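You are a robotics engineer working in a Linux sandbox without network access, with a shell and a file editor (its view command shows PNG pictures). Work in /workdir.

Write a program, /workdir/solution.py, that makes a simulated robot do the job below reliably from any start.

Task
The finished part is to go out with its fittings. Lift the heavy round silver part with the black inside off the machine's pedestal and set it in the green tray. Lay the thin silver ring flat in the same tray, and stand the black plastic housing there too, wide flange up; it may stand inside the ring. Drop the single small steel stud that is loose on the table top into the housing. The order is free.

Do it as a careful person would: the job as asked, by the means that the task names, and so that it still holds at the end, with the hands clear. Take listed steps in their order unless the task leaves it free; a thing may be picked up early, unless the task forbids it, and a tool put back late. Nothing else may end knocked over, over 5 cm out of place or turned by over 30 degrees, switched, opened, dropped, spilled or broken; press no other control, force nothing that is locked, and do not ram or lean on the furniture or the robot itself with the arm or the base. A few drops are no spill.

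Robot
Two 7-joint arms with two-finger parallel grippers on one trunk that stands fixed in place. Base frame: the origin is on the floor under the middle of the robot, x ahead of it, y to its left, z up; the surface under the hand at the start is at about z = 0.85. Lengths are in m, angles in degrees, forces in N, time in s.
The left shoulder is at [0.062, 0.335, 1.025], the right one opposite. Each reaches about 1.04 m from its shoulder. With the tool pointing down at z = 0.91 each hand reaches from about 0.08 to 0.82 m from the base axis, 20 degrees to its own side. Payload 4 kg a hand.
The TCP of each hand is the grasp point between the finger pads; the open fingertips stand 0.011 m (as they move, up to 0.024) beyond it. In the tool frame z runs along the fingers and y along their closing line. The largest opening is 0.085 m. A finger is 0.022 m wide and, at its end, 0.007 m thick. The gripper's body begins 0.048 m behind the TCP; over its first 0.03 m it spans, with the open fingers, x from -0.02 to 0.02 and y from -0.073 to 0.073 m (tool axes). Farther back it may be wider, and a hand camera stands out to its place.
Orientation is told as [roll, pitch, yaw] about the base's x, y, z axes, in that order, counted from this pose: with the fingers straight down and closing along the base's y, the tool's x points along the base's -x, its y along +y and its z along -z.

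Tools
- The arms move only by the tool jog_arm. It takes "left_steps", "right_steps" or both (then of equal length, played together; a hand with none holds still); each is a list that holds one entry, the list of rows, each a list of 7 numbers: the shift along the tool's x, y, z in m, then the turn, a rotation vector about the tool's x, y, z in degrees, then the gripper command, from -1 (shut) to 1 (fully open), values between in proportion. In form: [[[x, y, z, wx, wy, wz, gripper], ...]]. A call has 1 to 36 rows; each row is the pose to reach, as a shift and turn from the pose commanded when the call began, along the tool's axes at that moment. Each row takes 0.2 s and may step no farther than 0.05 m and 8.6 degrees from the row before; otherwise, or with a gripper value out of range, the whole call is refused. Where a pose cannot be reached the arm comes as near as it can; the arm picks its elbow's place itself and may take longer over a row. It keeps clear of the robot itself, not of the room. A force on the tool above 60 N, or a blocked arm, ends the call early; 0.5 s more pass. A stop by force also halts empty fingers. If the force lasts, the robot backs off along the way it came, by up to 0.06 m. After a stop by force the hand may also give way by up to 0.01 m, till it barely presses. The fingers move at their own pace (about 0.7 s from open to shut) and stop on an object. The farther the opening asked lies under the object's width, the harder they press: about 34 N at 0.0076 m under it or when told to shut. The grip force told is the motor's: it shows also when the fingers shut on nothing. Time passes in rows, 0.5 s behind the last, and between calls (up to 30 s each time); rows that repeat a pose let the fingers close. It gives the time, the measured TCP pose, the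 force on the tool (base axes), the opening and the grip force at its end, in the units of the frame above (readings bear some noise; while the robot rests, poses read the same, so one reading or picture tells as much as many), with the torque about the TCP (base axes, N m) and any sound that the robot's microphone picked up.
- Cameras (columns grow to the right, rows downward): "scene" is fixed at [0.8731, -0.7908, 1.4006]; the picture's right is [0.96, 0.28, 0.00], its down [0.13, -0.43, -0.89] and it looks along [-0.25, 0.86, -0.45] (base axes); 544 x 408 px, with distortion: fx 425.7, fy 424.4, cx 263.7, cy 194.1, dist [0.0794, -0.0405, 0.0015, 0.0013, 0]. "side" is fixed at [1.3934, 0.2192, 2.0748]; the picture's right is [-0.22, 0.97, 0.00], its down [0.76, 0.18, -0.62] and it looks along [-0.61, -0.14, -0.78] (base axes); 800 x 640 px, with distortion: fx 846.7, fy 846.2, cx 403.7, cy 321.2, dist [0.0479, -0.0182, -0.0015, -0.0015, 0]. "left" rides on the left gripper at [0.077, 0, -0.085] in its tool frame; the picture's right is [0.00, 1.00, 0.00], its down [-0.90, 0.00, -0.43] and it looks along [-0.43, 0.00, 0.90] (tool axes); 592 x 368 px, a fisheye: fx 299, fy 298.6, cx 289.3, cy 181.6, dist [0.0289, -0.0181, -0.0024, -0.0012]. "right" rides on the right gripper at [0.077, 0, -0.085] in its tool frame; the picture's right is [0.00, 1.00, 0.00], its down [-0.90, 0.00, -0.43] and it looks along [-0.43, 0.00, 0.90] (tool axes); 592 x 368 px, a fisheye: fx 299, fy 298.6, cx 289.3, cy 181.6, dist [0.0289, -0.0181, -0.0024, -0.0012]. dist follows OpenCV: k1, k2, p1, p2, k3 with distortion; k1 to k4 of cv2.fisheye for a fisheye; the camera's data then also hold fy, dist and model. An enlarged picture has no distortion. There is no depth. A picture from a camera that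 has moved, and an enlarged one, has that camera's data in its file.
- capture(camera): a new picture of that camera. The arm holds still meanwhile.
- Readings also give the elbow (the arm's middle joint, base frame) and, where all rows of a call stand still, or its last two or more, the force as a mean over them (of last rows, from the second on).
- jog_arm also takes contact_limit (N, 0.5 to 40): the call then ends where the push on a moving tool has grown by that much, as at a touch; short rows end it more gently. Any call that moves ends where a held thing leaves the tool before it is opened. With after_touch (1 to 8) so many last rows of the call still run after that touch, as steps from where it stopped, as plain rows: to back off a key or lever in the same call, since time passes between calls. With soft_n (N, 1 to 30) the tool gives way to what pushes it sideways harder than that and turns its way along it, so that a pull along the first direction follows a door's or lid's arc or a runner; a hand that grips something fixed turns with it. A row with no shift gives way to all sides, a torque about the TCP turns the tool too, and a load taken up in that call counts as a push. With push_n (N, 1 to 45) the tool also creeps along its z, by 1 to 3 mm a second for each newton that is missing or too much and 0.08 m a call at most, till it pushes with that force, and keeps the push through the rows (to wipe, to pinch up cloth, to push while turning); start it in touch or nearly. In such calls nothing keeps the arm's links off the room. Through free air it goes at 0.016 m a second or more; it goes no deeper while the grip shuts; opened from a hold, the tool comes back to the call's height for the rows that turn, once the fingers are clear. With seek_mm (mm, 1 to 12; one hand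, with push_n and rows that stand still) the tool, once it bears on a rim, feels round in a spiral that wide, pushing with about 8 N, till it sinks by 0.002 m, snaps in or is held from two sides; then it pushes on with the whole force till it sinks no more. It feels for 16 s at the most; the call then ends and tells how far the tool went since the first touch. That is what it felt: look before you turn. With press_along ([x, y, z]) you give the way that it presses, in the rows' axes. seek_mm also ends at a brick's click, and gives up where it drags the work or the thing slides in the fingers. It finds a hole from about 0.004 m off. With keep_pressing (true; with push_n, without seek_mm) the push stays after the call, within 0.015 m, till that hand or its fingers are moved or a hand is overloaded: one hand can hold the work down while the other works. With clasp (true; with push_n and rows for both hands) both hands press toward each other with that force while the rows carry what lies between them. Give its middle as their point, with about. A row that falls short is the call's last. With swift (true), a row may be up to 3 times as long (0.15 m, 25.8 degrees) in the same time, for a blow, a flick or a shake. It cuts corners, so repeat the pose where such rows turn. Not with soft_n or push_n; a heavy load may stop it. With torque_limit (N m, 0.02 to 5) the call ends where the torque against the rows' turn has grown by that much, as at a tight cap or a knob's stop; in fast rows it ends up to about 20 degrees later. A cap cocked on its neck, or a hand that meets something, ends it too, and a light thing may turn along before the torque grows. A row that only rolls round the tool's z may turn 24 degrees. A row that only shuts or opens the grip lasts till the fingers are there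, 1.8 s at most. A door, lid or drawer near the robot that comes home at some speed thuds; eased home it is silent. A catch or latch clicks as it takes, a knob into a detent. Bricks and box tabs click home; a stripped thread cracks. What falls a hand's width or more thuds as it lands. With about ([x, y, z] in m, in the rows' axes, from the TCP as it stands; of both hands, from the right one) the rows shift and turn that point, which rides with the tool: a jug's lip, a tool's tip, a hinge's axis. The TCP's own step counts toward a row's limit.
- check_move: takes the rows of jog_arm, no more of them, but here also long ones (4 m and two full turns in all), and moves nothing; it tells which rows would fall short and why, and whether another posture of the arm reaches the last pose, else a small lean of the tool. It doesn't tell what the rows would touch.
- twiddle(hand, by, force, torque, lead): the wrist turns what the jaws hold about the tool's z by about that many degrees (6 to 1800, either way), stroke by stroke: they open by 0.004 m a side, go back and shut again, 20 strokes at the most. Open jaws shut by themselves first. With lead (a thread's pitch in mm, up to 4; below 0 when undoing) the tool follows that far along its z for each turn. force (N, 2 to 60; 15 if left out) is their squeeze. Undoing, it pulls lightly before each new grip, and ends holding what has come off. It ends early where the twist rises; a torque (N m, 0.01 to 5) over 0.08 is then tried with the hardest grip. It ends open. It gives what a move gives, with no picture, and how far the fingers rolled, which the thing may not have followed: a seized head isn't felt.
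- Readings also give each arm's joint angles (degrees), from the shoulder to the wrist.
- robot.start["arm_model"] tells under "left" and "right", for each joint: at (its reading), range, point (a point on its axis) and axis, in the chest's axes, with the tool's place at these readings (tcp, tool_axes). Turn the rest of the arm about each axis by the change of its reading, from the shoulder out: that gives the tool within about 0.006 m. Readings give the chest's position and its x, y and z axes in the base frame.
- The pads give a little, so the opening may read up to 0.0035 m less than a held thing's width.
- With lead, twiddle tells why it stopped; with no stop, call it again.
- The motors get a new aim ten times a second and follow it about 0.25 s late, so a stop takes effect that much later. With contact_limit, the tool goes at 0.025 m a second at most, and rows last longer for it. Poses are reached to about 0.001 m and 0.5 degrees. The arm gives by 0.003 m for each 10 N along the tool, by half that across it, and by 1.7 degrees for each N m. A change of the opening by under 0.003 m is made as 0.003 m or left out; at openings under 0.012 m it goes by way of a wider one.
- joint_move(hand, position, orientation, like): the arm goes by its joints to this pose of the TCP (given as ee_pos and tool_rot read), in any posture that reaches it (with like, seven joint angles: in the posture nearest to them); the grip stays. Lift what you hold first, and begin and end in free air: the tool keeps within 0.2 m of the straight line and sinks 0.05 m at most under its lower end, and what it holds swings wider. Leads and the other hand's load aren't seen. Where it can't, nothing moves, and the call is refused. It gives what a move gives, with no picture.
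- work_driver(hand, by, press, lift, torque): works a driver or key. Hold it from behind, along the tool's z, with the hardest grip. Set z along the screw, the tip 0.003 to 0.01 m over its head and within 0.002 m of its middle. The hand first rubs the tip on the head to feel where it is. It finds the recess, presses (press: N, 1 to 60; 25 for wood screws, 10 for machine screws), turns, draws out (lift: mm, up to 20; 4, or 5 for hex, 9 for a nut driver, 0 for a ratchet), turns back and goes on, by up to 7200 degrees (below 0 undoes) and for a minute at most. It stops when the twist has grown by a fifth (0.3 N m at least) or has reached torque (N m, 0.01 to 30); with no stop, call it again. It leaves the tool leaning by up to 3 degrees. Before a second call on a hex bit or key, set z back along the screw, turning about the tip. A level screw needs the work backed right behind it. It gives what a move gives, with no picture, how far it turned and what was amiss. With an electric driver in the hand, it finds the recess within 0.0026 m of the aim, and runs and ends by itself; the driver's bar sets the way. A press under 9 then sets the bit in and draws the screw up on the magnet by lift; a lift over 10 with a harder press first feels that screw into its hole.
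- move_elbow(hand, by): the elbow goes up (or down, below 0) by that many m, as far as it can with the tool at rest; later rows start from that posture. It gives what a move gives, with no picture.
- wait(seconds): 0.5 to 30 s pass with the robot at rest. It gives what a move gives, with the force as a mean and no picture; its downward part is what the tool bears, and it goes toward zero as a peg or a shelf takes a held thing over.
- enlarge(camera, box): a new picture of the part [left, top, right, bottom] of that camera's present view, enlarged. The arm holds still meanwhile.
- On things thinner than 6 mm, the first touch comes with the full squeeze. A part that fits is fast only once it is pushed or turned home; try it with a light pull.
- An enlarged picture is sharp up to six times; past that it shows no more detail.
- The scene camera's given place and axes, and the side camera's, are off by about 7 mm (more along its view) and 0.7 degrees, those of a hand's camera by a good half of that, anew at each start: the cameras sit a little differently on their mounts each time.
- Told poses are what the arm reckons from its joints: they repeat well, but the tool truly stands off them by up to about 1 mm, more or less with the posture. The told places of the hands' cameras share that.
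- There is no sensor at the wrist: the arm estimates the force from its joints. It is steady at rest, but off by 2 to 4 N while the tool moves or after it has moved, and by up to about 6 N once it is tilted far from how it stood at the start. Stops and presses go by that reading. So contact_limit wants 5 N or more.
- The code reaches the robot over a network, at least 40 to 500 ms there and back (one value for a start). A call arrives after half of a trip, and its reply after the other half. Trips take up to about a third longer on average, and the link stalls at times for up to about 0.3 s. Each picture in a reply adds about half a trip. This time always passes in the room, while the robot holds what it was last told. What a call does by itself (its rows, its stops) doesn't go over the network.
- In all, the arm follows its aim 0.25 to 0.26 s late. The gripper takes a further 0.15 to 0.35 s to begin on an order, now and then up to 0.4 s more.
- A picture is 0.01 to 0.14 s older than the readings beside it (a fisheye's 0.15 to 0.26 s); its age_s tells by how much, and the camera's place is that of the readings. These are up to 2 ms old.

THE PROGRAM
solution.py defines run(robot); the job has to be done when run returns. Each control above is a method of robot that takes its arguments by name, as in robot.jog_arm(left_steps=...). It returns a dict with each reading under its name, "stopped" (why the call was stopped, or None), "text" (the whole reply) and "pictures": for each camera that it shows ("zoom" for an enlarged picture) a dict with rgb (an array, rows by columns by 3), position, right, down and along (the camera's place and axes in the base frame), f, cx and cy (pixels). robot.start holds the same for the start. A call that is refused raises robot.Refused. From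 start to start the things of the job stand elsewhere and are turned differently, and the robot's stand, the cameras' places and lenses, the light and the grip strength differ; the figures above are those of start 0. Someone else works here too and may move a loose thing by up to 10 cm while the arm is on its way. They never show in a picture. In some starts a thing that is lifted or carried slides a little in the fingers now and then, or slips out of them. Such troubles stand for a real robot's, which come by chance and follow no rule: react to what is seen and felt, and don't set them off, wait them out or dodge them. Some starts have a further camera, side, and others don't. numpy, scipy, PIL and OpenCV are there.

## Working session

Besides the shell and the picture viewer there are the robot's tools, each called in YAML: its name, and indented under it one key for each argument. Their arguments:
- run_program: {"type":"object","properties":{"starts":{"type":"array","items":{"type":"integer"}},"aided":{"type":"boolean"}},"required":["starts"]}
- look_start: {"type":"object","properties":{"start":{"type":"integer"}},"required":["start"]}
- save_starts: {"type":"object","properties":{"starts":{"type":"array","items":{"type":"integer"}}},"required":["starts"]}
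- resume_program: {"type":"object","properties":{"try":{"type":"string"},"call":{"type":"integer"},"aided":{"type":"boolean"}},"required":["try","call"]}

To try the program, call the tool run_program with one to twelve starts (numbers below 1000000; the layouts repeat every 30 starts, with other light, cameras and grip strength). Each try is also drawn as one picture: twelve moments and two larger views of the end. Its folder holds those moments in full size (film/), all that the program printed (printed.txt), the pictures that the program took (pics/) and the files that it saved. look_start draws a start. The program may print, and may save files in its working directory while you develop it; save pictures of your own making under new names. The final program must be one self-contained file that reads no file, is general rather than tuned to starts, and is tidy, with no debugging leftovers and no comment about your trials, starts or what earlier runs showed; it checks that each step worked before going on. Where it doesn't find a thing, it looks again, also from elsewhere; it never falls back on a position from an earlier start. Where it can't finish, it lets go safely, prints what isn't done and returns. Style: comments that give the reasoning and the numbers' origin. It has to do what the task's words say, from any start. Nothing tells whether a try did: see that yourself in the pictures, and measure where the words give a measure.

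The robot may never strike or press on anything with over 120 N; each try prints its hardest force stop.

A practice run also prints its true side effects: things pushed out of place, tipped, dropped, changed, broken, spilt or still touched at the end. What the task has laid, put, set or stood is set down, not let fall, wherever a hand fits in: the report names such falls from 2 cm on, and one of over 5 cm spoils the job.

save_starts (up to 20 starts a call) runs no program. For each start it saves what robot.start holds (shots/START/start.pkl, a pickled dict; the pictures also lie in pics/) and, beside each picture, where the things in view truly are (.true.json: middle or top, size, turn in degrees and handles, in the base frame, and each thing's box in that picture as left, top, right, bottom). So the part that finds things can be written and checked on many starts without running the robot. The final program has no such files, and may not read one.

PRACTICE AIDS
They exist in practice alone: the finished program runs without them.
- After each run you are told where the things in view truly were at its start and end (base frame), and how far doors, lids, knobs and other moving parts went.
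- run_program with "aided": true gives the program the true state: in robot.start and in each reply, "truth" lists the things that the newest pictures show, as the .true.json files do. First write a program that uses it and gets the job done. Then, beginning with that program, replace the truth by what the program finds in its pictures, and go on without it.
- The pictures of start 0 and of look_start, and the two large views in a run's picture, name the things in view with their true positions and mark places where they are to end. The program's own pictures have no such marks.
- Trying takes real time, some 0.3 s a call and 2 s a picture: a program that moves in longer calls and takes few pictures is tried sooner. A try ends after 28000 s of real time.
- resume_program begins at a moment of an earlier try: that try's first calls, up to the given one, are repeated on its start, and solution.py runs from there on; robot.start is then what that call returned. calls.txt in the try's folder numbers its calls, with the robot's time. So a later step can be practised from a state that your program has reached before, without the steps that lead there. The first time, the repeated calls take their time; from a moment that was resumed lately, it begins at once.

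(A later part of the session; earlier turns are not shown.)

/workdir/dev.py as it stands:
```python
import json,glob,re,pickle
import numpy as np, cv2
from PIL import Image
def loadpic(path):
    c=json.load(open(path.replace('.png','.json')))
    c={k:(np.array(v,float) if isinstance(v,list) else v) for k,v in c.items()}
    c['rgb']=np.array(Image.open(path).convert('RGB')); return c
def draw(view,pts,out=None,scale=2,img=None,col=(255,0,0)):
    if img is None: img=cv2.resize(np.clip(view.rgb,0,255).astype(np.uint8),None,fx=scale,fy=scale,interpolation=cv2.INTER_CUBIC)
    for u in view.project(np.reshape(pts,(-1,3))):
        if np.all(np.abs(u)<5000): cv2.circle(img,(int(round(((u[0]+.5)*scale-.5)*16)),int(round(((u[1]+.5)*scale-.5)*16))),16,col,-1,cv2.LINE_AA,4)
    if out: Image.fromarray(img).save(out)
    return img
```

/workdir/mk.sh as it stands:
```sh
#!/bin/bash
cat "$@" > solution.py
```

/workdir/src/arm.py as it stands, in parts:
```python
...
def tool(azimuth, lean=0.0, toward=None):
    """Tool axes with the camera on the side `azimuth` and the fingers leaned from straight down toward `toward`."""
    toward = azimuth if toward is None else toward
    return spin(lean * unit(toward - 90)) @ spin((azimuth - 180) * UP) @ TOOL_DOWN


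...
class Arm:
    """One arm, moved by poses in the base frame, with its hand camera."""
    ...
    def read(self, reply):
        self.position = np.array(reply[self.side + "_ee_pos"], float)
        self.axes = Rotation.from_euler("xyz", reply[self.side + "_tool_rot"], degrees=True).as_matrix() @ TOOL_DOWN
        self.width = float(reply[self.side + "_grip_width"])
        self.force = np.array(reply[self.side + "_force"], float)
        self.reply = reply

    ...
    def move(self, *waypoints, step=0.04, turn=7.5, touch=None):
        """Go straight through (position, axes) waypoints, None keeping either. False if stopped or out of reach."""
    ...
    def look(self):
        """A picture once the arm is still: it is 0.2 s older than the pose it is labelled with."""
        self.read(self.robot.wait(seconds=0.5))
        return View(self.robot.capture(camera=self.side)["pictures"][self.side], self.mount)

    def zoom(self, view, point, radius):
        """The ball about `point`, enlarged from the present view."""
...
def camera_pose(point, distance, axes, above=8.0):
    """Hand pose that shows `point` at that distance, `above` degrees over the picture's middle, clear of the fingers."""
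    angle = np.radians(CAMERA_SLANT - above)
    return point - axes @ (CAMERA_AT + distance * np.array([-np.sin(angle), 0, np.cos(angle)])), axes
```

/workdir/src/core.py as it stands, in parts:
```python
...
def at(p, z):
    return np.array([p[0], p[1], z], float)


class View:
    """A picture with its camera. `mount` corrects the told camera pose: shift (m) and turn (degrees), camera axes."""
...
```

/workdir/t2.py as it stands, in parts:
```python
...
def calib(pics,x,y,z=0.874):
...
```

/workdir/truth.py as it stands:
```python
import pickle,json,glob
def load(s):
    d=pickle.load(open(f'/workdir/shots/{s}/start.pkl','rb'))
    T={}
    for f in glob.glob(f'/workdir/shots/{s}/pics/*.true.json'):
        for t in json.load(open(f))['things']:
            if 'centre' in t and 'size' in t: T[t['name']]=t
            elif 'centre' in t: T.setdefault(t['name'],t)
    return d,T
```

```bash
cd /workdir && cat > t6.py <<'E'
exec(open('t2.py').read().split("if __name__")[0])
np.set_printoptions(suppress=True,linewidth=200,precision=4)
P='runs/017_start4/pics/'
from truth import load
d,T=load(4); print(T['outfeed tray'],T['round part'],T['spare stud'])
M=calib([loadpic(P+f'{n}_right.png') for n in ('005','009','013')],*T['outfeed tray']['centre'][:2])
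print(M)
def ray(V,u):
    d=np.r_[(np.array(u)-V.middle)/V.focal,1]@V.axes; return d/np.linalg.norm(d)
def tri(obs):
    A=np.zeros((3,3));b=np.zeros(3);L=[]
    for V,u in obs:
        d=ray(V,u); Q=np.eye(3)-np.outer(d,d); A+=Q; b+=Q@V.position; L.append((Q,V.position))
    p=np.linalg.solve(A,b); return p,[round(float(np.linalg.norm(Q@(p-o))),4) for Q,o in L]
Vs={n:View(loadpic(P+n+'_zoom.png'),M) for n in ('018','022','029','033','040','044')}
for V in Vs.values(): print(V.rgb.shape)
k=Vs['029'].rgb.shape[1]/560
def U(n,x,y,ox,oy): return Vs[n],((x-ox)*k-.5,(y-oy)*k-.5)
O={'018':(0,348),'022':(560,348),'029':(1120,348),'033':(0,908),'040':(560,908),'044':(1120,908)}
def t(**kw): print(tri([U(n[1:],*xy,*O[n[1:]]) for n,xy in kw.items()]))
t(a018=(276.5,671),a022=(840,650))
t(a029=(1412,570),a033=(298,1202),a040=(854,1190),a044=(1408,1215))
t(a029=(1249,549),a033=(157,1177),a040=(717,1162),a044=(1260,1179))
t(a029=(1368,471),a033=(262,1096),a040=(818,1077),a044=(1369,1080))
t(a029=(1521,496),a033=(394,1119),a040=(947,1102),a044=(1505,1108))
t(a029=(1580,605),a033=(445,1236),a040=(999,1224))
t(a033=(186,1306),a040=(745,1300),a044=(1286,1351))
t(a033=(344,1340),a040=(901,1339),a044=(1462,1399))
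E
python3 t6.py
```

```text
{'name': 'outfeed tray', 'centre': [0.408, 0.0, 0.862], 'size': [0.36, 0.2, 0.024], 'yaw': -90.0, 'tilt': 0, 'foot_top_z': [0.85, 0.874], 'box': [70, 84, 303, 216]} {'name': 'round part', 'centre': [0.93, -0.135, 0.992], 'size': [0.157, 0.15, 0.06], 'yaw': -90.0, 'tilt': 0, 'foot_top_z': [0.962, 1.022], 'box': [119, 364, 153, 407]} {'name': 'spare stud', 'centre': [0.3, -0.283, 0.86], 'size': [0.014, 0.013, 0.02], 'yaw': 157.0, 'tilt': 0, 'foot_top_z': [0.85, 0.869], 'box': [31, 97, 42, 108]}
[ 0.4072 -0.0009  0.0551  0.0005  0.0004 -0.001   0.0055  0.4223 -0.0084  0.5164] 0.192 432
[ 0.0004 -0.001   0.0055  0.4223 -0.0084  0.5164]
(592, 592, 3)
(592, 592, 3)
(592, 592, 3)
(592, 592, 3)
(592, 592, 3)
(592, 592, 3)
(array([ 0.2993, -0.2834,  0.873 ]), [0.0002, 0.0002])
(array([ 0.9282, -0.1377,  1.0127]), [0.0001, 0.0, 0.0001, 0.0001])
(array([ 0.9477, -0.078 ,  1.0095]), [0.0001, 0.0, 0.0002, 0.0001])
(array([ 0.9894, -0.125 ,  1.0094]), [0.0004, 0.0003, 0.0003, 0.0002])
(array([ 0.9707, -0.1847,  1.0092]), [0.0002, 0.0004, 0.0004, 0.0002])
(array([ 0.9086, -0.1968,  1.0106]), [0.0, 0.0003, 0.0003])
(array([ 0.8863, -0.0914,  1.0104]), [0.0001, 0.0002, 0.0001])
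(array([ 0.8674, -0.1508,  1.0104]), [0.0003, 0.0006, 0.0003])
```

```bash
cd /workdir && cat e11.py e10.py e8.py; cat runs/016_start17/printed.txt | head -40; ls runs/017_start4; head -30 runs/017_start4/calls.txt
```

```text
def unit(a): return np.array([np.cos(np.radians(a)),np.sin(np.radians(a)),0])
def thing(robot,name,cam):
    r=robot.capture(camera=cam); t=[t for t in r.get('truth',[]) if t['name']==name and 'centre' in t]; return t[0] if t else None
def brief(t): return t and (t['centre'],t['tilt'])
def run(robot):
    np.set_printoptions(precision=4,suppress=True,linewidth=200)
    R=Arm(robot,'right'); L=Arm(robot,'left')
    L.go(([0.33,0.40,1.2],None))
    R.go(([0.42,-0.15,1.1],tool(90)))
    t=thing(robot,'bezel ring','right'); rel=min((28,141,-128.5),key=lambda r:abs((t['yaw']+r-170+180)%360-180))
    for da,tip,r,lean in ((0,0.867,0.0815,0),(0,0.8655,0.0815,0),(0,0.8505,0.079,0),(0,0.864,0.0815,0),(0,0.8505,0.079,4),(0,0.8505,0.079,-4),(30,0.851,0.079,11),(0,0.858,0.079,0)):
        C=np.array(t['centre']); C[2]=0
        a=(t['yaw']+rel+da)%360
        Rm=Rot.from_rotvec(np.radians(lean)*unit(a-90)).as_matrix()@tool(a-90)
        p=C+r*unit(a)+[0,0,tip]-0.0243*Rm[:,2]
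        R.jaws(0.025)
        R.go(([p[0],p[1],0.912],Rm))
        R.go((p,Rm),step=0.004,contact_limit=6); zd=R.p[2]
        R.jaws(0); w0=R.w; a0=brief(thing(robot,'bezel ring','right')); p0=R.cp
        R.go((p0+[0,0,0.04],None),step=0.006); w1=R.w; s1=R.r['stopped']; a1=brief(thing(robot,'bezel ring','right'))
        R.read(robot.wait(seconds=5)); F=R.F;T=R.T; a2=brief(thing(robot,'bezel ring','right'))
        R.play([(R.cp+[-0.015*(k%4<2),0,-0.006*(k%2==0)],R.cR) for k in range(12)]); s3=R.r['stopped']; a3=brief(thing(robot,'bezel ring','right'))
        print(da,tip,lean,'z',round(zd-p[2],4),'w',w0,w1,R.w,R.gf,a0,a1,a2,a3,F,T,bool(s1),bool(s3))
        if R.w>0.001: R.go((p0+[0,0,0.001],None),step=0.006)
        R.jaws(0.025); R.go(([R.cp[0],R.cp[1],0.915],None))
        t=thing(robot,'bezel ring','right')
def unit(a): return np.array([np.cos(np.radians(a)),np.sin(np.radians(a)),0])
def thing(robot,name,cam):
    r=robot.capture(camera=cam); t=[t for t in r.get('truth',[]) if t['name']==name and 'centre' in t]; return t[0] if t else None
def brief(t): return t and (t['centre'],t['tilt'],t['yaw'],t['foot_top_z'])
def run(robot):
    np.set_printoptions(precision=4,suppress=True,linewidth=200)
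    R=Arm(robot,'right'); L=Arm(robot,'left')
    L.go(([0.33,0.40,1.2],None))
    R.go(([0.42,-0.15,1.1],tool(90)))
    for rel,tip,w in ((28,0.8675,0),(28,0.865,0),(28,0.870,0),(-128.5,0.8675,0),(28,0.852,0)):
        t=thing(robot,'bezel ring','right'); print(brief(t)); C=np.array(t['centre']); C[2]=0
        a=t['yaw']+rel; C+=0.0015*unit(t['yaw']+150+180-176+0)
        p=C+0.0815*unit(a); Rm=tool(a-90)
        R.jaws(0.025)
        R.go(([0.48,p[1],0.93],Rm),(p+[0,0,0.912],Rm))
        R.go((p+[0,0,tip+0.0243],Rm),step=0.004,contact_limit=6); R.show('down')
        R.jaws(w); R.show('grip'); print(brief(thing(robot,'bezel ring','right'))); p0=R.cp
        R.go((p0+[0,0,0.025],None),step=0.008); R.show('lift'); print(brief(thing(robot,'bezel ring','right')))
        R.play([(R.cp+[-0.02*(k%4<2),0,-0.01*(k%2==0)],R.cR) for k in range(12)]); print(brief(thing(robot,'bezel ring','right')))
        R.go((p0+[0,0,0.001],None),step=0.008); R.jaws(0.025); R.go(([R.cp[0],R.cp[1],0.915],None))
        R.go(([0.48,R.cp[1],0.93],None),([0.45,-0.15,1.1],tool(90)))
    R.go(([0.43,0.04,1.13],tool(180,22))); print(R.r['text']); print(R.r.keys())
def unit(a): return np.array([np.cos(np.radians(a)),np.sin(np.radians(a)),0])
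def ext(w): return 0.011+np.sqrt(0.0569**2-(0.0371-(0.085-w)/2)**2)-0.0431
def thing(robot,name,cam):
    r=robot.capture(camera=cam); t=[t for t in r.get('truth',[]) if t['name']==name and 'centre' in t]; return t[0] if t else None
def brief(t): return t and (t['centre'],t['tilt'],t['yaw'],t['foot_top_z'])
def view(P,az,tilt,d):
    R=tool(az,tilt); al=R@np.array([-0.43,0,0.903]); return (np.array(P)-d*al-R@np.array([0.077,0,-0.085]),R)
def run(robot):
    np.set_printoptions(precision=4,suppress=True,linewidth=200)
    R=Arm(robot,'right'); L=Arm(robot,'left')
    T={t['name']:t for t in robot.start['truth'] if 'centre' in t}
    tray=np.array(T['outfeed tray']['centre']); tray[2]=0.874
    L.go(([0.33,0.40,1.2],None))
    for az in (180,90,0):
        R.go(view(tray,az,15,0.36)); R.show('cal'); R.pic()
    R.go(([0.42,-0.15,1.1],tool(90)))
    for a in (180+50,180,180-35):
        t=thing(robot,'bezel ring','right'); print(brief(t)); C=np.array(t['centre']); C[2]=0
        if a==180: a=t['yaw']
        p=C+0.079*unit(a); Rm=tool(a-90)
        R.jaws(0.04)
        R.go(([min(p[0],0.5),p[1],0.92],Rm),(p+[0,0,0.92],Rm)); R.pic()
        R.go((p+[0,0,0.885],Rm)); R.go((p+[0,0,0.865],Rm),step=0.003,contact_limit=6); R.show('touch')
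        R.go((p+[0,0,0.85+0.0245+0.0015],Rm))
        R.jaws(0); R.show('grip'); print(brief(thing(robot,'bezel ring','right'))); p0=R.cp
        R.go((p0+[0,0,0.03],None),step=0.008); R.show('lift'); print(brief(thing(robot,'bezel ring','right')))
        R.play([(R.cp+[-0.02*(k%4<2),0,0.01*(k%2==0)],R.cR) for k in range(8)]); print(brief(thing(robot,'bezel ring','right')))
        R.go((p0+[-0.015,0.03,0.001],None),step=0.008); R.jaws(0.03); R.go((R.cp+[0,0,0.045],None))
        R.go(([0.48,R.cp[1],0.93],None),([0.45,-0.15,1.1],tool(90)))
    R.jaws(0.085); R.go(([0.36,-0.33,1.1],tool(180)))
    t=thing(robot,'spare stud','right'); S=np.array(t['centre']); S[2]=0; print(brief(t))
    R.jaws(0.035); R.go((S+[0,0,0.92],None)); R.pic(); R.go((S+[0,0,0.878],None),step=0.008); R.jaws(0); R.show('grip'); R.go((S+[0,0,0.92],None),step=0.01); R.show('lift'); R.zoom(R.p+[0,0,-0.015],0.035,R.pic())
    print(brief(thing(robot,'spare stud','right')))
    t=T['plastic housing']; H=np.array(t['centre']); print(brief(t))
    for az in (180,270,360):
        L.go(view(H+[0,0,0.02],az,20,0.28)); L.show('v'); L.zoom(H+[0,0,0.02],0.11,L.pic())
    for side in (90,-90):
        t=thing(robot,'plastic housing','left'); H=np.array(t['centre']); H[2]=0; H=H+0.008*unit(t['yaw'])
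        a=t['yaw']+42+side; az=(a+90-180)%180+180
        p=H+0.054*unit(a); Rm=tool(az); L.jaws(0.06)
        L.go((p+[0,0,1.02],Rm)); L.pic(); L.go((p+[0,0,0.97],Rm)); L.go((p+[0,0,0.915],Rm),step=0.004,contact_limit=6); L.show('down')
        L.jaws(0); L.show('grip'); print(brief(thing(robot,'plastic housing','left'))); p0=L.cp
        L.go((p0+[0,0,0.03],None),step=0.008); L.show('lift'); print(brief(thing(robot,'plastic housing','left')))
        L.play([(L.cp+[-0.02*(k%4<2),0,0.01*(k%2==0)],L.cR) for k in range(8)]); print(brief(thing(robot,'plastic housing','left')))
        L.go((p0+[0,0,0.001],None),step=0.008); L.jaws(0.06); L.go((L.cp+[0,0,0.12],None))
0 0.867 0 z 0.0 w 0.0037 0.0055 0.0055 20.6 ([0.577, -0.275, 0.865], 0) ([0.573, -0.272, 0.885], 14) ([0.573, -0.272, 0.885], 14) ([0.573, -0.272, 0.884], 14) [ 1.8 -0.1 -0.2] [ 0.06  0.29 -0.03] False False
0 0.8655 0 z -0.0001 w 0.0037 0.006 0.006 21.1 ([0.576, -0.276, 0.865], 0) ([0.573, -0.273, 0.885], 14) ([0.573, -0.273, 0.885], 14) ([0.573, -0.272, 0.884], 14) [-0.3  1.1  0.6] [-0.07  0.19 -0.02] False False
0 0.8505 0 z -0.0001 w 0.0092 0.0092 0.0092 21.7 ([0.577, -0.274, 0.865], 0) ([0.577, -0.274, 0.904], 0) ([0.577, -0.274, 0.904], 0) ([0.577, -0.274, 0.905], 0) [ 0.9  1.7 -2.2] [-0.11  0.35 -0.12] False False
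0 0.864 0 z -0.0001 w 0.0037 0.006 0.006 21.7 ([0.577, -0.275, 0.865], 0) ([0.573, -0.273, 0.886], 12) ([0.573, -0.273, 0.886], 12) ([0.573, -0.272, 0.884], 13) [ 1.3  0.7 -1.3] [-0.03  0.37  0.02] False False
0 0.8505 4 z 0.0004 w 0.0097 0.0092 0.0092 21.8 ([0.577, -0.276, 0.865], 0) ([0.577, -0.274, 0.899], 4) ([0.577, -0.274, 0.899], 4) ([0.577, -0.274, 0.899], 4) [-0.2  0.9 -2.7] [ 0.11  0.28 -0.18] False False
0 0.8505 -4 z 0.0002 w 0.0097 0.0 0.0 17.7 ([0.577, -0.273, 0.865], 0) ([0.575, -0.271, 0.865], 0) ([0.575, -0.271, 0.865], 0) ([0.575, -0.271, 0.865], 0) [0.6 1.  2.6] [-0.27  0.11  0.1 ] True False
30 0.851 11 z 0.0017 w 0.0085 0.0085 0.0085 22.0 ([0.576, -0.271, 0.865], 0) ([0.576, -0.272, 0.904], 0) ([0.576, -0.272, 0.904], 0) ([0.576, -0.271, 0.905], 1) [ 1.   0.1 -2.2] [0.05 0.3  0.04] False False
0 0.858 0 z -0.0001 w 0.0092 0.0097 0.0097 22.4 ([0.576, -0.271, 0.865], 0) ([0.575, -0.269, 0.885], 14) ([0.575, -0.269, 0.885], 14) ([0.575, -0.27, 0.884], 13) [0.  0.9 0.2] [-0.25 -0.02 -0.16] False False
calls.txt
film
film.png
pics
printed.txt
solution.py
1 3.0 s jog_arm
2 5.3 s jog_arm
3 6.4 s wait
4 6.5 s capture
5 10.8 s jog_arm
6 11.9 s wait
7 12.0 s capture
8 15.7 s jog_arm
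9 16.8 s wait
10 16.9 s capture
11 20.7 s jog_arm
12 21.8 s wait
13 21.9 s capture
14 22.1 s enlarge
15 25.1 s jog_arm
16 26.3 s wait
17 26.4 s capture
18 26.6 s enlarge
19 29.6 s jog_arm
20 34.6 s jog_arm
21 35.7 s wait
22 35.8 s capture
23 36.0 s enlarge
24 37.4 s jog_arm
25 38.5 s wait
26 38.7 s capture
27 38.8 s enlarge
28 40.5 s jog_arm
29 44.0 s move_elbow
30 45.0 s jog_arm
```

```bash
cd /workdir && cat > e13.py <<'E'
import pickle
def run(robot):
    np.set_printoptions(precision=4,suppress=True,linewidth=200)
    R=Arm(robot,'right'); L=Arm(robot,'left'); log={}
    T={t['name']:t for t in robot.start['truth'] if 'centre' in t}
    def clear(p,ax): return p-[max((p-0.3095*ax[:,2])[0]-0.48,0),0,0]
    def travel(A,p,ax):
        a,b=clear(*A.aim),clear(p,ax)
        ok=A.move((a,None),(at(a,max(a[2],min(b[2],1.0))),None),(at(b,max(b[2],min(a[2],1.0))),ax),(b,None),(p,None))
        if not ok: print('FAIL',p,A.position,A.reply['text'][:300])
    def shot(A,tag,pose,zoom=None):
        travel(A,*pose); V=A.look(); log[tag]=dict(V.picture,opening=A.width)
        if zoom is not None: log[tag+'_z']=dict(A.zoom(V,*zoom).picture,opening=A.width)
    tray=at(T['outfeed tray']['centre'],0.874)
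    travel(L,np.array([0.33,0.40,1.2]),tool(180))
    shot(R,'r0',camera_pose(np.array([0.38,0,0.874]),0.38,tool(180,8)))
    shot(R,'r1',camera_pose(tray+[0,-0.12,0],0.17,tool(90,5)))
    shot(R,'r2',camera_pose(tray+[0,0.03,0],0.34,tool(0,15)))
    shot(R,'ring0',camera_pose(np.array([0.6,-0.18,0.866]),0.36,tool(0,30)))
    C=at(T['bezel ring']['centre'],0.866)
    shot(R,'ring1',camera_pose(C,0.25,tool(0,25),above=8),(C,0.11))
    S=at(T['spare stud']['centre'],0.86)
    shot(R,'stud0',camera_pose(np.array([0.42,-0.38,0.86]),0.32,tool(0,20)))
    shot(R,'stud1',camera_pose(np.array([0.40,-0.30,0.86]),0.32,tool(90,0)))
    shot(R,'stud2',camera_pose(S,0.2,tool(90,0)),(S,0.03))
    shot(R,'stud3',camera_pose(S,0.2,tool(90,40)),(S,0.03))
    travel(R,np.array([0.33,-0.36,1.18]),tool(90))
    shot(L,'l0',camera_pose(tray+[0,0.03,0],0.36,tool(180,8)))
    shot(L,'l1',camera_pose(tray+[0,0.12,0],0.26,tool(270,5)))
    shot(L,'l2',camera_pose(tray+[0,-0.03,0],0.34,tool(360,15)))
    H=at(T['plastic housing']['centre'],0.935)
    shot(L,'h0',camera_pose(np.array([0.40,0.32,0.935]),0.33,tool(270,10)))
    shot(L,'h1',camera_pose(H,0.24,tool(270,10)),(H,0.11))
    shot(L,'h2',camera_pose(H,0.24,tool(360,30)),(H,0.11))
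    pickle.dump((log,T),open('survey.pkl','wb'))
E
./mk.sh src/core.py src/arm.py e13.py
```

```text
(no output)
```

run_program:
  starts: [30,31,32,33,34,35,36,37,38,39,40,41]
  aided: true

```text
start 30: the program ran to its end; ended at 82 s after 52 calls; force stops 0; side effects: none; picture: runs/018_start30/film.png
truly, at the start (base frame, m): round part middle [0.93, -0.135, 0.992], turned -90.0 degrees; outfeed tray top [0.415, 0.0, 0.854], turned -90.0 degrees; bezel ring middle [0.635, -0.253, 0.865], turned 176.0 degrees; plastic housing middle [0.488, 0.345, 0.9], turned -15.0 degrees; spare stud middle [0.395, -0.335, 0.86], turned -17.0 degrees; outfeed tray middle [0.415, 0.0, 0.862], turned -90.0 degrees
truly, at the end (base frame, m): round part middle [0.93, -0.135, 0.992], turned -90.0 degrees; outfeed tray top [0.415, 0.0, 0.854], turned -90.0 degrees; bezel ring middle [0.635, -0.253, 0.865], turned 176.0 degrees; plastic housing middle [0.488, 0.345, 0.9], turned -15.0 degrees; spare stud middle [0.395, -0.335, 0.86], turned -17.0 degrees; outfeed tray middle [0.415, 0.0, 0.862], turned -90.0 degrees
truly, parts that move: tenth chain link turns from -4 (shut) to 46 (open) degrees: 0 at the start, 0 to 0 on the way, 0 at the end; first chain link turns from -4 (shut) to 46 (open) degrees: 1.5 at the start, 1.5 to 1.5 on the way, 1.5 at the end; ninth chain link turns from -4 (shut) to 46 (open) degrees: 0 at the start, 0 to 0 on the way, 0 at the end; eleventh chain link turns from -4 (shut) to 46 (open) degrees: -0 at the start, -0 to -0 on the way, -0 at the end; eighth chain link turns from -4 (shut) to 46 (open) degrees: 0 at the start, 0 to 0 on the way, 0 at the end; twelfth chain link turns from -4 (shut) to 46 (open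) degrees: -0 at the start, -0 to -0 on the way, -0 at the end; second chain link turns from -4 (shut) to 46 (open) degrees: -1.7 at the start, -1.7 to -1.7 on the way, -1.7 at the end; seventh chain link turns from -4 (shut) to 46 (open) degrees: -0 at the start, -0 to -0 on the way, -0 at the end

start 31: the program ran to its end; ended at 77 s after 52 calls; force stops 0; side effects: none; picture: runs/018_start31/film.png
truly, at the start (base frame, m): round part middle [0.93, -0.135, 0.992], turned -90.0 degrees; outfeed tray top [0.412, 0.0, 0.854], turned -90.0 degrees; bezel ring middle [0.642, -0.12, 0.865], turned -90.0 degrees; plastic housing middle [0.422, 0.326, 0.9], turned -167.0 degrees; spare stud middle [0.317, -0.261, 0.86], turned -112.0 degrees; outfeed tray middle [0.412, 0.0, 0.862], turned -90.0 degrees
truly, at the end (base frame, m): round part middle [0.93, -0.135, 0.992], turned -90.0 degrees; outfeed tray top [0.412, 0.0, 0.854], turned -90.0 degrees; bezel ring middle [0.642, -0.12, 0.865], turned -90.0 degrees; plastic housing middle [0.422, 0.326, 0.9], turned -167.0 degrees; spare stud middle [0.317, -0.261, 0.86], turned -112.0 degrees; outfeed tray middle [0.412, 0.0, 0.862], turned -90.0 degrees
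truly, parts that move: tenth chain link turns from -4 (shut) to 46 (open) degrees: 0 at the start, 0 to 0 on the way, 0 at the end; first chain link turns from -4 (shut) to 46 (open) degrees: 1.5 at the start, 1.5 to 1.5 on the way, 1.5 at the end; ninth chain link turns from -4 (shut) to 46 (open) degrees: 0 at the start, 0 to 0 on the way, 0 at the end; eleventh chain link turns from -4 (shut) to 46 (open) degrees: -0 at the start, -0 to -0 on the way, -0 at the end; eighth chain link turns from -4 (shut) to 46 (open) degrees: 0 at the start, 0 to 0 on the way, 0 at the end; twelfth chain link turns from -4 (shut) to 46 (open) degrees: -0 at the start, -0 to -0 on the way, -0 at the end; second chain link turns from -4 (shut) to 46 (open) degrees: -1.7 at the start, -1.7 to -1.7 on the way, -1.7 at the end; seventh chain link turns from -4 (shut) to 46 (open) degrees: -0 at the start, -0 to -0 on the way, -0 at the end

start 32: the program ran to its end; ended at 95 s after 52 calls; force stops 0; side effects: none; picture: runs/018_start32/film.png
truly, at the start (base frame, m): round part middle [0.93, -0.085, 0.992], turned -90.0 degrees; outfeed tray top [0.421, 0.05, 0.854], turned -90.0 degrees; bezel ring middle [0.645, -0.162, 0.865], turned -83.0 degrees; plastic housing middle [0.307, 0.354, 0.9], turned 88.0 degrees; spare stud middle [0.294, -0.398, 0.86], turned -142.0 degrees; outfeed tray middle [0.421, 0.05, 0.862], turned -90.0 degrees
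truly, at the end (base frame, m): round part middle [0.93, -0.085, 0.992], turned -90.0 degrees; outfeed tray top [0.421, 0.05, 0.854], turned -90.0 degrees; bezel ring middle [0.645, -0.162, 0.865], turned -83.0 degrees; plastic housing middle [0.307, 0.354, 0.9], turned 88.0 degrees; spare stud middle [0.294, -0.398, 0.86], turned -142.0 degrees; outfeed tray middle [0.421, 0.05, 0.862], turned -90.0 degrees
truly, parts that move: tenth chain link turns from -4 (shut) to 46 (open) degrees: 0 at the start, 0 to 0 on the way, 0 at the end; first chain link turns from -4 (shut) to 46 (open) degrees: 1.5 at the start, 1.5 to 1.5 on the way, 1.5 at the end; ninth chain link turns from -4 (shut) to 46 (open) degrees: 0 at the start, 0 to 0 on the way, 0 at the end; eleventh chain link turns from -4 (shut) to 46 (open) degrees: -0 at the start, -0 to -0 on the way, -0 at the end; eighth chain link turns from -4 (shut) to 46 (open) degrees: 0 at the start, 0 to 0 on the way, 0 at the end; twelfth chain link turns from -4 (shut) to 46 (open) degrees: -0 at the start, -0 to -0 on the way, -0 at the end; second chain link turns from -4 (shut) to 46 (open) degrees: -1.7 at the start, -1.7 to -1.7 on the way, -1.7 at the end; seventh chain link turns from -4 (shut) to 46 (open) degrees: -0 at the start, -0 to -0 on the way, -0 at the end
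FAIL [0.2309 0.354  1.0572] [0.2372 0.3563 1.0585] time_s: 91.8
left_ee_pos: [0.2372, 0.3563, 1.0585]
left_tool_rot: [-3.2, 27.4, 171.4]
left_force: [-1.9, 0.1, -0.5]
left_ft_torque: [0.13, -0.21, 0.18]
left_grip_width: 0.0851
left_grip_force: 0.0
left_joint angles: [68.4, 44.9, 175.5, 132.8, -29.5, 100.9, 113.2]
left_elbow: [0.1861, 0.0599, 1.3231]

start 33: the program ran to its end; ended at 79 s after 52 calls; force stops 0; side effects: none; picture: runs/018_start33/film.png
truly, at the start (base frame, m): round part middle [0.93, -0.184, 0.992], turned -90.0 degrees; outfeed tray top [0.419, -0.05, 0.854], turned -90.0 degrees; bezel ring middle [0.642, -0.152, 0.865], turned 92.0 degrees; plastic housing middle [0.374, 0.299, 0.9], turned -13.0 degrees; spare stud middle [0.312, -0.412, 0.86], turned 13.0 degrees; outfeed tray middle [0.419, -0.05, 0.862], turned -90.0 degrees
truly, at the end (base frame, m): round part middle [0.93, -0.184, 0.992], turned -90.0 degrees; outfeed tray top [0.419, -0.05, 0.854], turned -90.0 degrees; bezel ring middle [0.642, -0.152, 0.865], turned 92.0 degrees; plastic housing middle [0.374, 0.299, 0.9], turned -13.0 degrees; spare stud middle [0.312, -0.412, 0.86], turned 13.0 degrees; outfeed tray middle [0.419, -0.05, 0.862], turned -90.0 degrees
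truly, parts that move: tenth chain link turns from -4 (shut) to 46 (open) degrees: 0 at the start, 0 to 0 on the way, 0 at the end; first chain link turns from -4 (shut) to 46 (open) degrees: 1.5 at the start, 1.5 to 1.5 on the way, 1.5 at the end; ninth chain link turns from -4 (shut) to 46 (open) degrees: 0 at the start, 0 to 0 on the way, 0 at the end; eleventh chain link turns from -4 (shut) to 46 (open) degrees: -0 at the start, -0 to -0 on the way, -0 at the end; eighth chain link turns from -4 (shut) to 46 (open) degrees: 0 at the start, 0 to 0 on the way, 0 at the end; twelfth chain link turns from -4 (shut) to 46 (open) degrees: -0 at the start, -0 to -0 on the way, -0 at the end; second chain link turns from -4 (shut) to 46 (open) degrees: -1.7 at the start, -1.7 to -1.7 on the way, -1.7 at the end; seventh chain link turns from -4 (shut) to 46 (open) degrees: -0 at the start, -0 to -0 on the way, -0 at the end

start 34: the program ran to its end; ended at 78 s after 52 calls; force stops 0; side effects: none; picture: runs/018_start34/film.png
truly, at the start (base frame, m): round part middle [0.93, -0.135, 0.992], turned -90.0 degrees; outfeed tray top [0.408, 0.0, 0.854], turned -90.0 degrees; bezel ring middle [0.647, -0.072, 0.865], turned -7.0 degrees; plastic housing middle [0.345, 0.314, 0.9], turned -172.0 degrees; spare stud middle [0.3, -0.283, 0.86], turned 157.0 degrees; outfeed tray middle [0.408, 0.0, 0.862], turned -90.0 degrees
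truly, at the end (base frame, m): round part middle [0.93, -0.135, 0.992], turned -90.0 degrees; outfeed tray top [0.408, 0.0, 0.854], turned -90.0 degrees; bezel ring middle [0.647, -0.072, 0.865], turned -7.0 degrees; plastic housing middle [0.345, 0.314, 0.9], turned -172.0 degrees; spare stud middle [0.3, -0.283, 0.86], turned 157.0 degrees; outfeed tray middle [0.408, 0.0, 0.862], turned -90.0 degrees
truly, parts that move: tenth chain link turns from -4 (shut) to 46 (open) degrees: 0 at the start, 0 to 0 on the way, 0 at the end; first chain link turns from -4 (shut) to 46 (open) degrees: 1.5 at the start, 1.5 to 1.5 on the way, 1.5 at the end; ninth chain link turns from -4 (shut) to 46 (open) degrees: 0 at the start, 0 to 0 on the way, 0 at the end; eleventh chain link turns from -4 (shut) to 46 (open) degrees: -0 at the start, -0 to -0 on the way, -0 at the end; eighth chain link turns from -4 (shut) to 46 (open) degrees: 0 at the start, 0 to 0 on the way, 0 at the end; twelfth chain link turns from -4 (shut) to 46 (open) degrees: -0 at the start, -0 to -0 on the way, -0 at the end; second chain link turns from -4 (shut) to 46 (open) degrees: -1.7 at the start, -1.7 to -1.7 on the way, -1.7 at the end; seventh chain link turns from -4 (shut) to 46 (open) degrees: -0 at the start, -0 to -0 on the way, -0 at the end

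start 35: the program ran to its end; ended at 77 s after 52 calls; force stops 0; side effects: none; picture: runs/018_start35/film.png
truly, at the start (base frame, m): round part middle [0.93, -0.135, 0.992], turned -90.0 degrees; outfeed tray top [0.399, 0.0, 0.854], turned -90.0 degrees; bezel ring middle [0.628, -0.25, 0.865], turned 175.0 degrees; plastic housing middle [0.368, 0.355, 0.9], turned -86.0 degrees; spare stud middle [0.276, -0.227, 0.86], turned -45.0 degrees; outfeed tray middle [0.399, 0.0, 0.862], turned -90.0 degrees
truly, at the end (base frame, m): round part middle [0.93, -0.135, 0.992], turned -90.0 degrees; outfeed tray top [0.399, 0.0, 0.854], turned -90.0 degrees; bezel ring middle [0.628, -0.25, 0.865], turned 175.0 degrees; plastic housing middle [0.368, 0.355, 0.9], turned -86.0 degrees; spare stud middle [0.276, -0.227, 0.86], turned -45.0 degrees; outfeed tray middle [0.399, 0.0, 0.862], turned -90.0 degrees
truly, parts that move: tenth chain link turns from -4 (shut) to 46 (open) degrees: 0 at the start, 0 to 0 on the way, 0 at the end; first chain link turns from -4 (shut) to 46 (open) degrees: 1.5 at the start, 1.5 to 1.5 on the way, 1.5 at the end; ninth chain link turns from -4 (shut) to 46 (open) degrees: 0 at the start, 0 to 0 on the way, 0 at the end; eleventh chain link turns from -4 (shut) to 46 (open) degrees: -0 at the start, -0 to -0 on the way, -0 at the end; eighth chain link turns from -4 (shut) to 46 (open) degrees: 0 at the start, 0 to 0 on the way, 0 at the end; twelfth chain link turns from -4 (shut) to 46 (open) degrees: -0 at the start, -0 to -0 on the way, -0 at the end; second chain link turns from -4 (shut) to 46 (open) degrees: -1.7 at the start, -1.7 to -1.7 on the way, -1.7 at the end; seventh chain link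 turns from -4 (shut) to 46 (open) degrees: -0 at the start, -0 to -0 on the way, -0 at the end

start 36: the program ran to its end; ended at 90 s after 52 calls; force stops 0; side effects: none; picture: runs/018_start36/film.png
truly, at the start (base frame, m): round part middle [0.93, -0.085, 0.992], turned -90.0 degrees; outfeed tray top [0.408, 0.05, 0.854], turned -90.0 degrees; bezel ring middle [0.638, -0.07, 0.865], turned -90.0 degrees; plastic housing middle [0.432, 0.37, 0.9], turned 178.0 degrees; spare stud middle [0.433, -0.328, 0.86], turned 56.0 degrees; outfeed tray middle [0.408, 0.05, 0.862], turned -90.0 degrees
truly, at the end (base frame, m): round part middle [0.93, -0.085, 0.992], turned -90.0 degrees; outfeed tray top [0.408, 0.05, 0.854], turned -90.0 degrees; bezel ring middle [0.638, -0.07, 0.865], turned -90.0 degrees; plastic housing middle [0.432, 0.37, 0.9], turned 178.0 degrees; spare stud middle [0.433, -0.328, 0.86], turned 56.0 degrees; outfeed tray middle [0.408, 0.05, 0.862], turned -90.0 degrees
truly, parts that move: tenth chain link turns from -4 (shut) to 46 (open) degrees: 0 at the start, 0 to 0 on the way, 0 at the end; first chain link turns from -4 (shut) to 46 (open) degrees: 1.5 at the start, 1.5 to 1.5 on the way, 1.5 at the end; ninth chain link turns from -4 (shut) to 46 (open) degrees: 0 at the start, 0 to 0 on the way, 0 at the end; eleventh chain link turns from -4 (shut) to 46 (open) degrees: -0 at the start, -0 to -0 on the way, -0 at the end; eighth chain link turns from -4 (shut) to 46 (open) degrees: 0 at the start, 0 to 0 on the way, 0 at the end; twelfth chain link turns from -4 (shut) to 46 (open) degrees: -0 at the start, -0 to -0 on the way, -0 at the end; second chain link turns from -4 (shut) to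 46 (open) degrees: -1.7 at the start, -1.7 to -1.7 on the way, -1.7 at the end; seventh chain link turns from -4 (shut) to 46 (open) degrees: -0 at the start, -0 to -0 on the way, -0 at the end

start 37: the program ran to its end; ended at 83 s after 52 calls; force stops 0; side effects: none; picture: runs/018_start37/film.png
truly, at the start (base frame, m): round part middle [0.93, -0.135, 0.992], turned -90.0 degrees; outfeed tray top [0.309, 0.0, 0.854], turned -90.0 degrees; bezel ring middle [0.548, -0.103, 0.865], turned 6.0 degrees; plastic housing middle [0.346, 0.309, 0.9], turned -167.0 degrees; spare stud middle [0.397, -0.49, 0.86], turned 109.0 degrees; outfeed tray middle [0.309, 0.0, 0.862], turned -90.0 degrees
truly, at the end (base frame, m): round part middle [0.93, -0.135, 0.992], turned -90.0 degrees; outfeed tray top [0.309, 0.0, 0.854], turned -90.0 degrees; bezel ring middle [0.548, -0.103, 0.865], turned 6.0 degrees; plastic housing middle [0.346, 0.309, 0.9], turned -167.0 degrees; spare stud middle [0.397, -0.49, 0.86], turned 109.0 degrees; outfeed tray middle [0.309, 0.0, 0.862], turned -90.0 degrees
truly, parts that move: first chain link turns from -4 (shut) to 46 (open) degrees: 1.5 at the start, 1.5 to 1.5 on the way, 1.5 at the end; second chain link turns from -4 (shut) to 46 (open) degrees: -1.7 at the start, -1.7 to -1.7 on the way, -1.7 at the end; eleventh chain link turns from -4 (shut) to 46 (open) degrees: -0 at the start, -0 to -0 on the way, -0 at the end; tenth chain link turns from -4 (shut) to 46 (open) degrees: 0 at the start, 0 to 0 on the way, 0 at the end; twelfth chain link turns from -4 (shut) to 46 (open) degrees: -0 at the start, -0 to -0 on the way, -0 at the end; third chain link turns from -4 (shut) to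 46 (open) degrees: 44.4 at the start, 44.4 to 44.4 on the way, 44.4 at the end; ninth chain link turns from -4 (shut) to 46 (open) degrees: 0 at the start, 0 to 0 on the way, 0 at the end; last chain link turns from -4 (shut) to 46 (open) degrees: -0 at the start, -0 to -0 on the way, -0 at the end

start 38: the program ran to its end; ended at 77 s after 52 calls; force stops 0; side effects: none; picture: runs/018_start38/film.png
truly, at the start (base frame, m): round part middle [0.93, -0.134, 0.992], turned -90.0 degrees; outfeed tray top [0.406, 0.0, 0.854], turned -90.0 degrees; bezel ring middle [0.636, -0.12, 0.865], turned -90.0 degrees; plastic housing middle [0.38, 0.316, 0.9], turned 10.0 degrees; spare stud middle [0.316, -0.383, 0.86], turned -43.0 degrees; outfeed tray middle [0.406, 0.0, 0.862], turned -90.0 degrees
truly, at the end (base frame, m): round part middle [0.93, -0.134, 0.992], turned -90.0 degrees; outfeed tray top [0.406, 0.0, 0.854], turned -90.0 degrees; bezel ring middle [0.636, -0.12, 0.865], turned -90.0 degrees; plastic housing middle [0.38, 0.316, 0.9], turned 10.0 degrees; spare stud middle [0.316, -0.383, 0.86], turned -43.0 degrees; outfeed tray middle [0.406, 0.0, 0.862], turned -90.0 degrees
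truly, parts that move: tenth chain link turns from -4 (shut) to 46 (open) degrees: 0 at the start, 0 to 0 on the way, 0 at the end; first chain link turns from -4 (shut) to 46 (open) degrees: 1.5 at the start, 1.5 to 1.5 on the way, 1.5 at the end; ninth chain link turns from -4 (shut) to 46 (open) degrees: 0 at the start, 0 to 0 on the way, 0 at the end; eleventh chain link turns from -4 (shut) to 46 (open) degrees: -0 at the start, -0 to -0 on the way, -0 at the end; eighth chain link turns from -4 (shut) to 46 (open) degrees: 0 at the start, 0 to 0 on the way, 0 at the end; twelfth chain link turns from -4 (shut) to 46 (open) degrees: -0 at the start, -0 to -0 on the way, -0 at the end; second chain link turns from -4 (shut) to 46 (open) degrees: -1.7 at the start, -1.7 to -1.7 on the way, -1.7 at the end; seventh chain link turns from -4 (shut) to 46 (open) degrees: -0 at the start, -0 to -0 on the way, -0 at the end

start 39: the program ran to its end; ended at 99 s after 52 calls; force stops 0; side effects: none; picture: runs/018_start39/film.png
truly, at the start (base frame, m): round part middle [0.93, -0.185, 0.992], turned -90.0 degrees; outfeed tray top [0.429, -0.05, 0.854], turned -90.0 degrees; bezel ring middle [0.646, -0.256, 0.865], turned 93.0 degrees; plastic housing middle [0.428, 0.232, 0.9], turned 174.0 degrees; spare stud middle [0.309, -0.321, 0.86], turned 0.0 degrees; outfeed tray middle [0.429, -0.05, 0.862], turned -90.0 degrees
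truly, at the end (base frame, m): round part middle [0.93, -0.185, 0.992], turned -90.0 degrees; outfeed tray top [0.429, -0.05, 0.854], turned -90.0 degrees; bezel ring middle [0.646, -0.256, 0.865], turned 93.0 degrees; plastic housing middle [0.428, 0.232, 0.9], turned 174.0 degrees; spare stud middle [0.309, -0.321, 0.86], turned 0.0 degrees; outfeed tray middle [0.429, -0.05, 0.862], turned -90.0 degrees
truly, parts that move: tenth chain link turns from -4 (shut) to 46 (open) degrees: 0 at the start, 0 to 0 on the way, 0 at the end; first chain link turns from -4 (shut) to 46 (open) degrees: 1.5 at the start, 1.5 to 1.5 on the way, 1.5 at the end; ninth chain link turns from -4 (shut) to 46 (open) degrees: 0 at the start, 0 to 0 on the way, 0 at the end; eleventh chain link turns from -4 (shut) to 46 (open) degrees: -0 at the start, -0 to -0 on the way, -0 at the end; eighth chain link turns from -4 (shut) to 46 (open) degrees: 0 at the start, 0 to 0 on the way, 0 at the end; twelfth chain link turns from -4 (shut) to 46 (open) degrees: -0 at the start, -0 to -0 on the way, -0 at the end; second chain link turns from -4 (shut) to 46 (open) degrees: -1.7 at the start, -1.7 to -1.7 on the way, -1.7 at the end; seventh chain link turns from -4 (shut) to 46 (open) degrees: -0 at the start, -0 to -0 on the way, -0 at the end

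start 40: the program ran to its end; ended at 79 s after 52 calls; force stops 0; side effects: none; picture: runs/018_start40/film.png
truly, at the start (base frame, m): round part middle [0.98, -0.085, 0.992], turned -90.0 degrees; outfeed tray top [0.359, 0.05, 0.854], turned -90.0 degrees; bezel ring middle [0.627, -0.115, 0.865], turned -6.0 degrees; plastic housing middle [0.387, 0.376, 0.9], turned 178.0 degrees; spare stud middle [0.543, -0.351, 0.86], turned -24.0 degrees; outfeed tray middle [0.359, 0.05, 0.862], turned -90.0 degrees
truly, at the end (base frame, m): round part middle [0.98, -0.085, 0.992], turned -90.0 degrees; outfeed tray top [0.359, 0.05, 0.854], turned -90.0 degrees; bezel ring middle [0.627, -0.115, 0.865], turned -6.0 degrees; plastic housing middle [0.387, 0.376, 0.9], turned 178.0 degrees; spare stud middle [0.543, -0.351, 0.86], turned -24.0 degrees; outfeed tray middle [0.359, 0.05, 0.862], turned -90.0 degrees
truly, parts that move: first chain link turns from -4 (shut) to 46 (open) degrees: 1.5 at the start, 1.5 to 1.5 on the way, 1.5 at the end; twelfth chain link turns from -4 (shut) to 46 (open) degrees: -0 at the start, -0 to -0 on the way, -0 at the end; last chain link turns from -4 (shut) to 46 (open) degrees: -0 at the start, -0 to -0 on the way, -0 at the end; eleventh chain link turns from -4 (shut) to 46 (open) degrees: -0 at the start, -0 to -0 on the way, -0 at the end; tenth chain link turns from -4 (shut) to 46 (open) degrees: 0 at the start, 0 to 0 on the way, 0 at the end; second chain link turns from -4 (shut) to 46 (open) degrees: -1.7 at the start, -1.7 to -1.7 on the way, -1.7 at the end; ninth chain link turns from -4 (shut) to 46 (open) degrees: 0 at the start, 0 to 0 on the way, 0 at the end; eighth chain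 link turns from -4 (shut) to 46 (open) degrees: 0 at the start, 0 to 0 on the way, 0 at the end

start 41: the program ran to its end; ended at 86 s after 52 calls; force stops 0; side effects: none; picture: runs/018_start41/film.png
truly, at the start (base frame, m): round part middle [0.93, -0.134, 0.992], turned -90.0 degrees; outfeed tray top [0.344, 0.0, 0.854], turned -90.0 degrees; bezel ring middle [0.599, -0.228, 0.865], turned -88.0 degrees; plastic housing middle [0.476, 0.289, 0.9], turned 171.0 degrees; spare stud middle [0.421, -0.49, 0.86], turned 159.0 degrees; outfeed tray middle [0.344, 0.0, 0.862], turned -90.0 degrees
truly, at the end (base frame, m): round part middle [0.93, -0.134, 0.992], turned -90.0 degrees; outfeed tray top [0.344, 0.0, 0.854], turned -90.0 degrees; bezel ring middle [0.599, -0.228, 0.865], turned -88.0 degrees; plastic housing middle [0.476, 0.289, 0.9], turned 171.0 degrees; spare stud middle [0.421, -0.49, 0.86], turned 159.0 degrees; outfeed tray middle [0.344, 0.0, 0.862], turned -90.0 degrees
truly, parts that move: tenth chain link turns from -4 (shut) to 46 (open) degrees: 0 at the start, 0 to 0 on the way, 0 at the end; first chain link turns from -4 (shut) to 46 (open) degrees: 1.5 at the start, 1.5 to 1.5 on the way, 1.5 at the end; ninth chain link turns from -4 (shut) to 46 (open) degrees: 0 at the start, 0 to 0 on the way, 0 at the end; eleventh chain link turns from -4 (shut) to 46 (open) degrees: -0 at the start, -0 to -0 on the way, -0 at the end; eighth chain link turns from -4 (shut) to 46 (open) degrees: 0 at the start, 0 to 0 on the way, 0 at the end; twelfth chain link turns from -4 (shut) to 46 (open) degrees: -0 at the start, -0 to -0 on the way, -0 at the end; second chain link turns from -4 (shut)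 to 46 (open) degrees: -1.7 at the start, -1.7 to -1.7 on the way, -1.7 at the end; seventh chain link turns from -4 (shut) to 46 (open) degrees: -0 at the start, -0 to -0 on the way, -0 at the end
```

```bash
cd /workdir && cat >> dev.py <<'E'
def survey(s):
    f=glob.glob(f'/workdir/runs/*_start{s}/survey.pkl')[-1]; return pickle.load(open(f,'rb'))
def sheet(ims,cols,cw,out,labels=None):
    ims=[np.clip(i,0,255).astype(np.uint8) for i in ims]
    ims=[cv2.resize(i,(cw,int(i.shape[0]*cw/i.shape[1])),interpolation=cv2.INTER_AREA) for i in ims]
    if labels:
        for i,l in zip(ims,labels): cv2.putText(i,str(l),(3,13),0,0.45,(255,255,0))
    rows=[ims[k:k+cols] for k in range(0,len(ims),cols)]
    W=np.zeros((sum(max(i.shape[0] for i in r) for r in rows),cols*cw,3),np.uint8); y=0
    for r in rows:
        for k,i in enumerate(r): W[y:y+i.shape[0],k*cw:(k+1)*cw]=i
        y+=max(i.shape[0] for i in r)
    Image.fromarray(W).save(out)
E
python3 - <<'E'
from dev import *
L,T=survey(34); ks=[k for k in L if not k.endswith('_z')]
sheet([L[k]['rgb'] for k in ks],4,440,'v/a.png',ks)
S=range(30,42); D=[survey(s)[0] for s in S]
sheet([d['ring1_z']['rgb'] for d in D],4,440,'v/b.png',list(S))
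E
```

```text
(no output)
```

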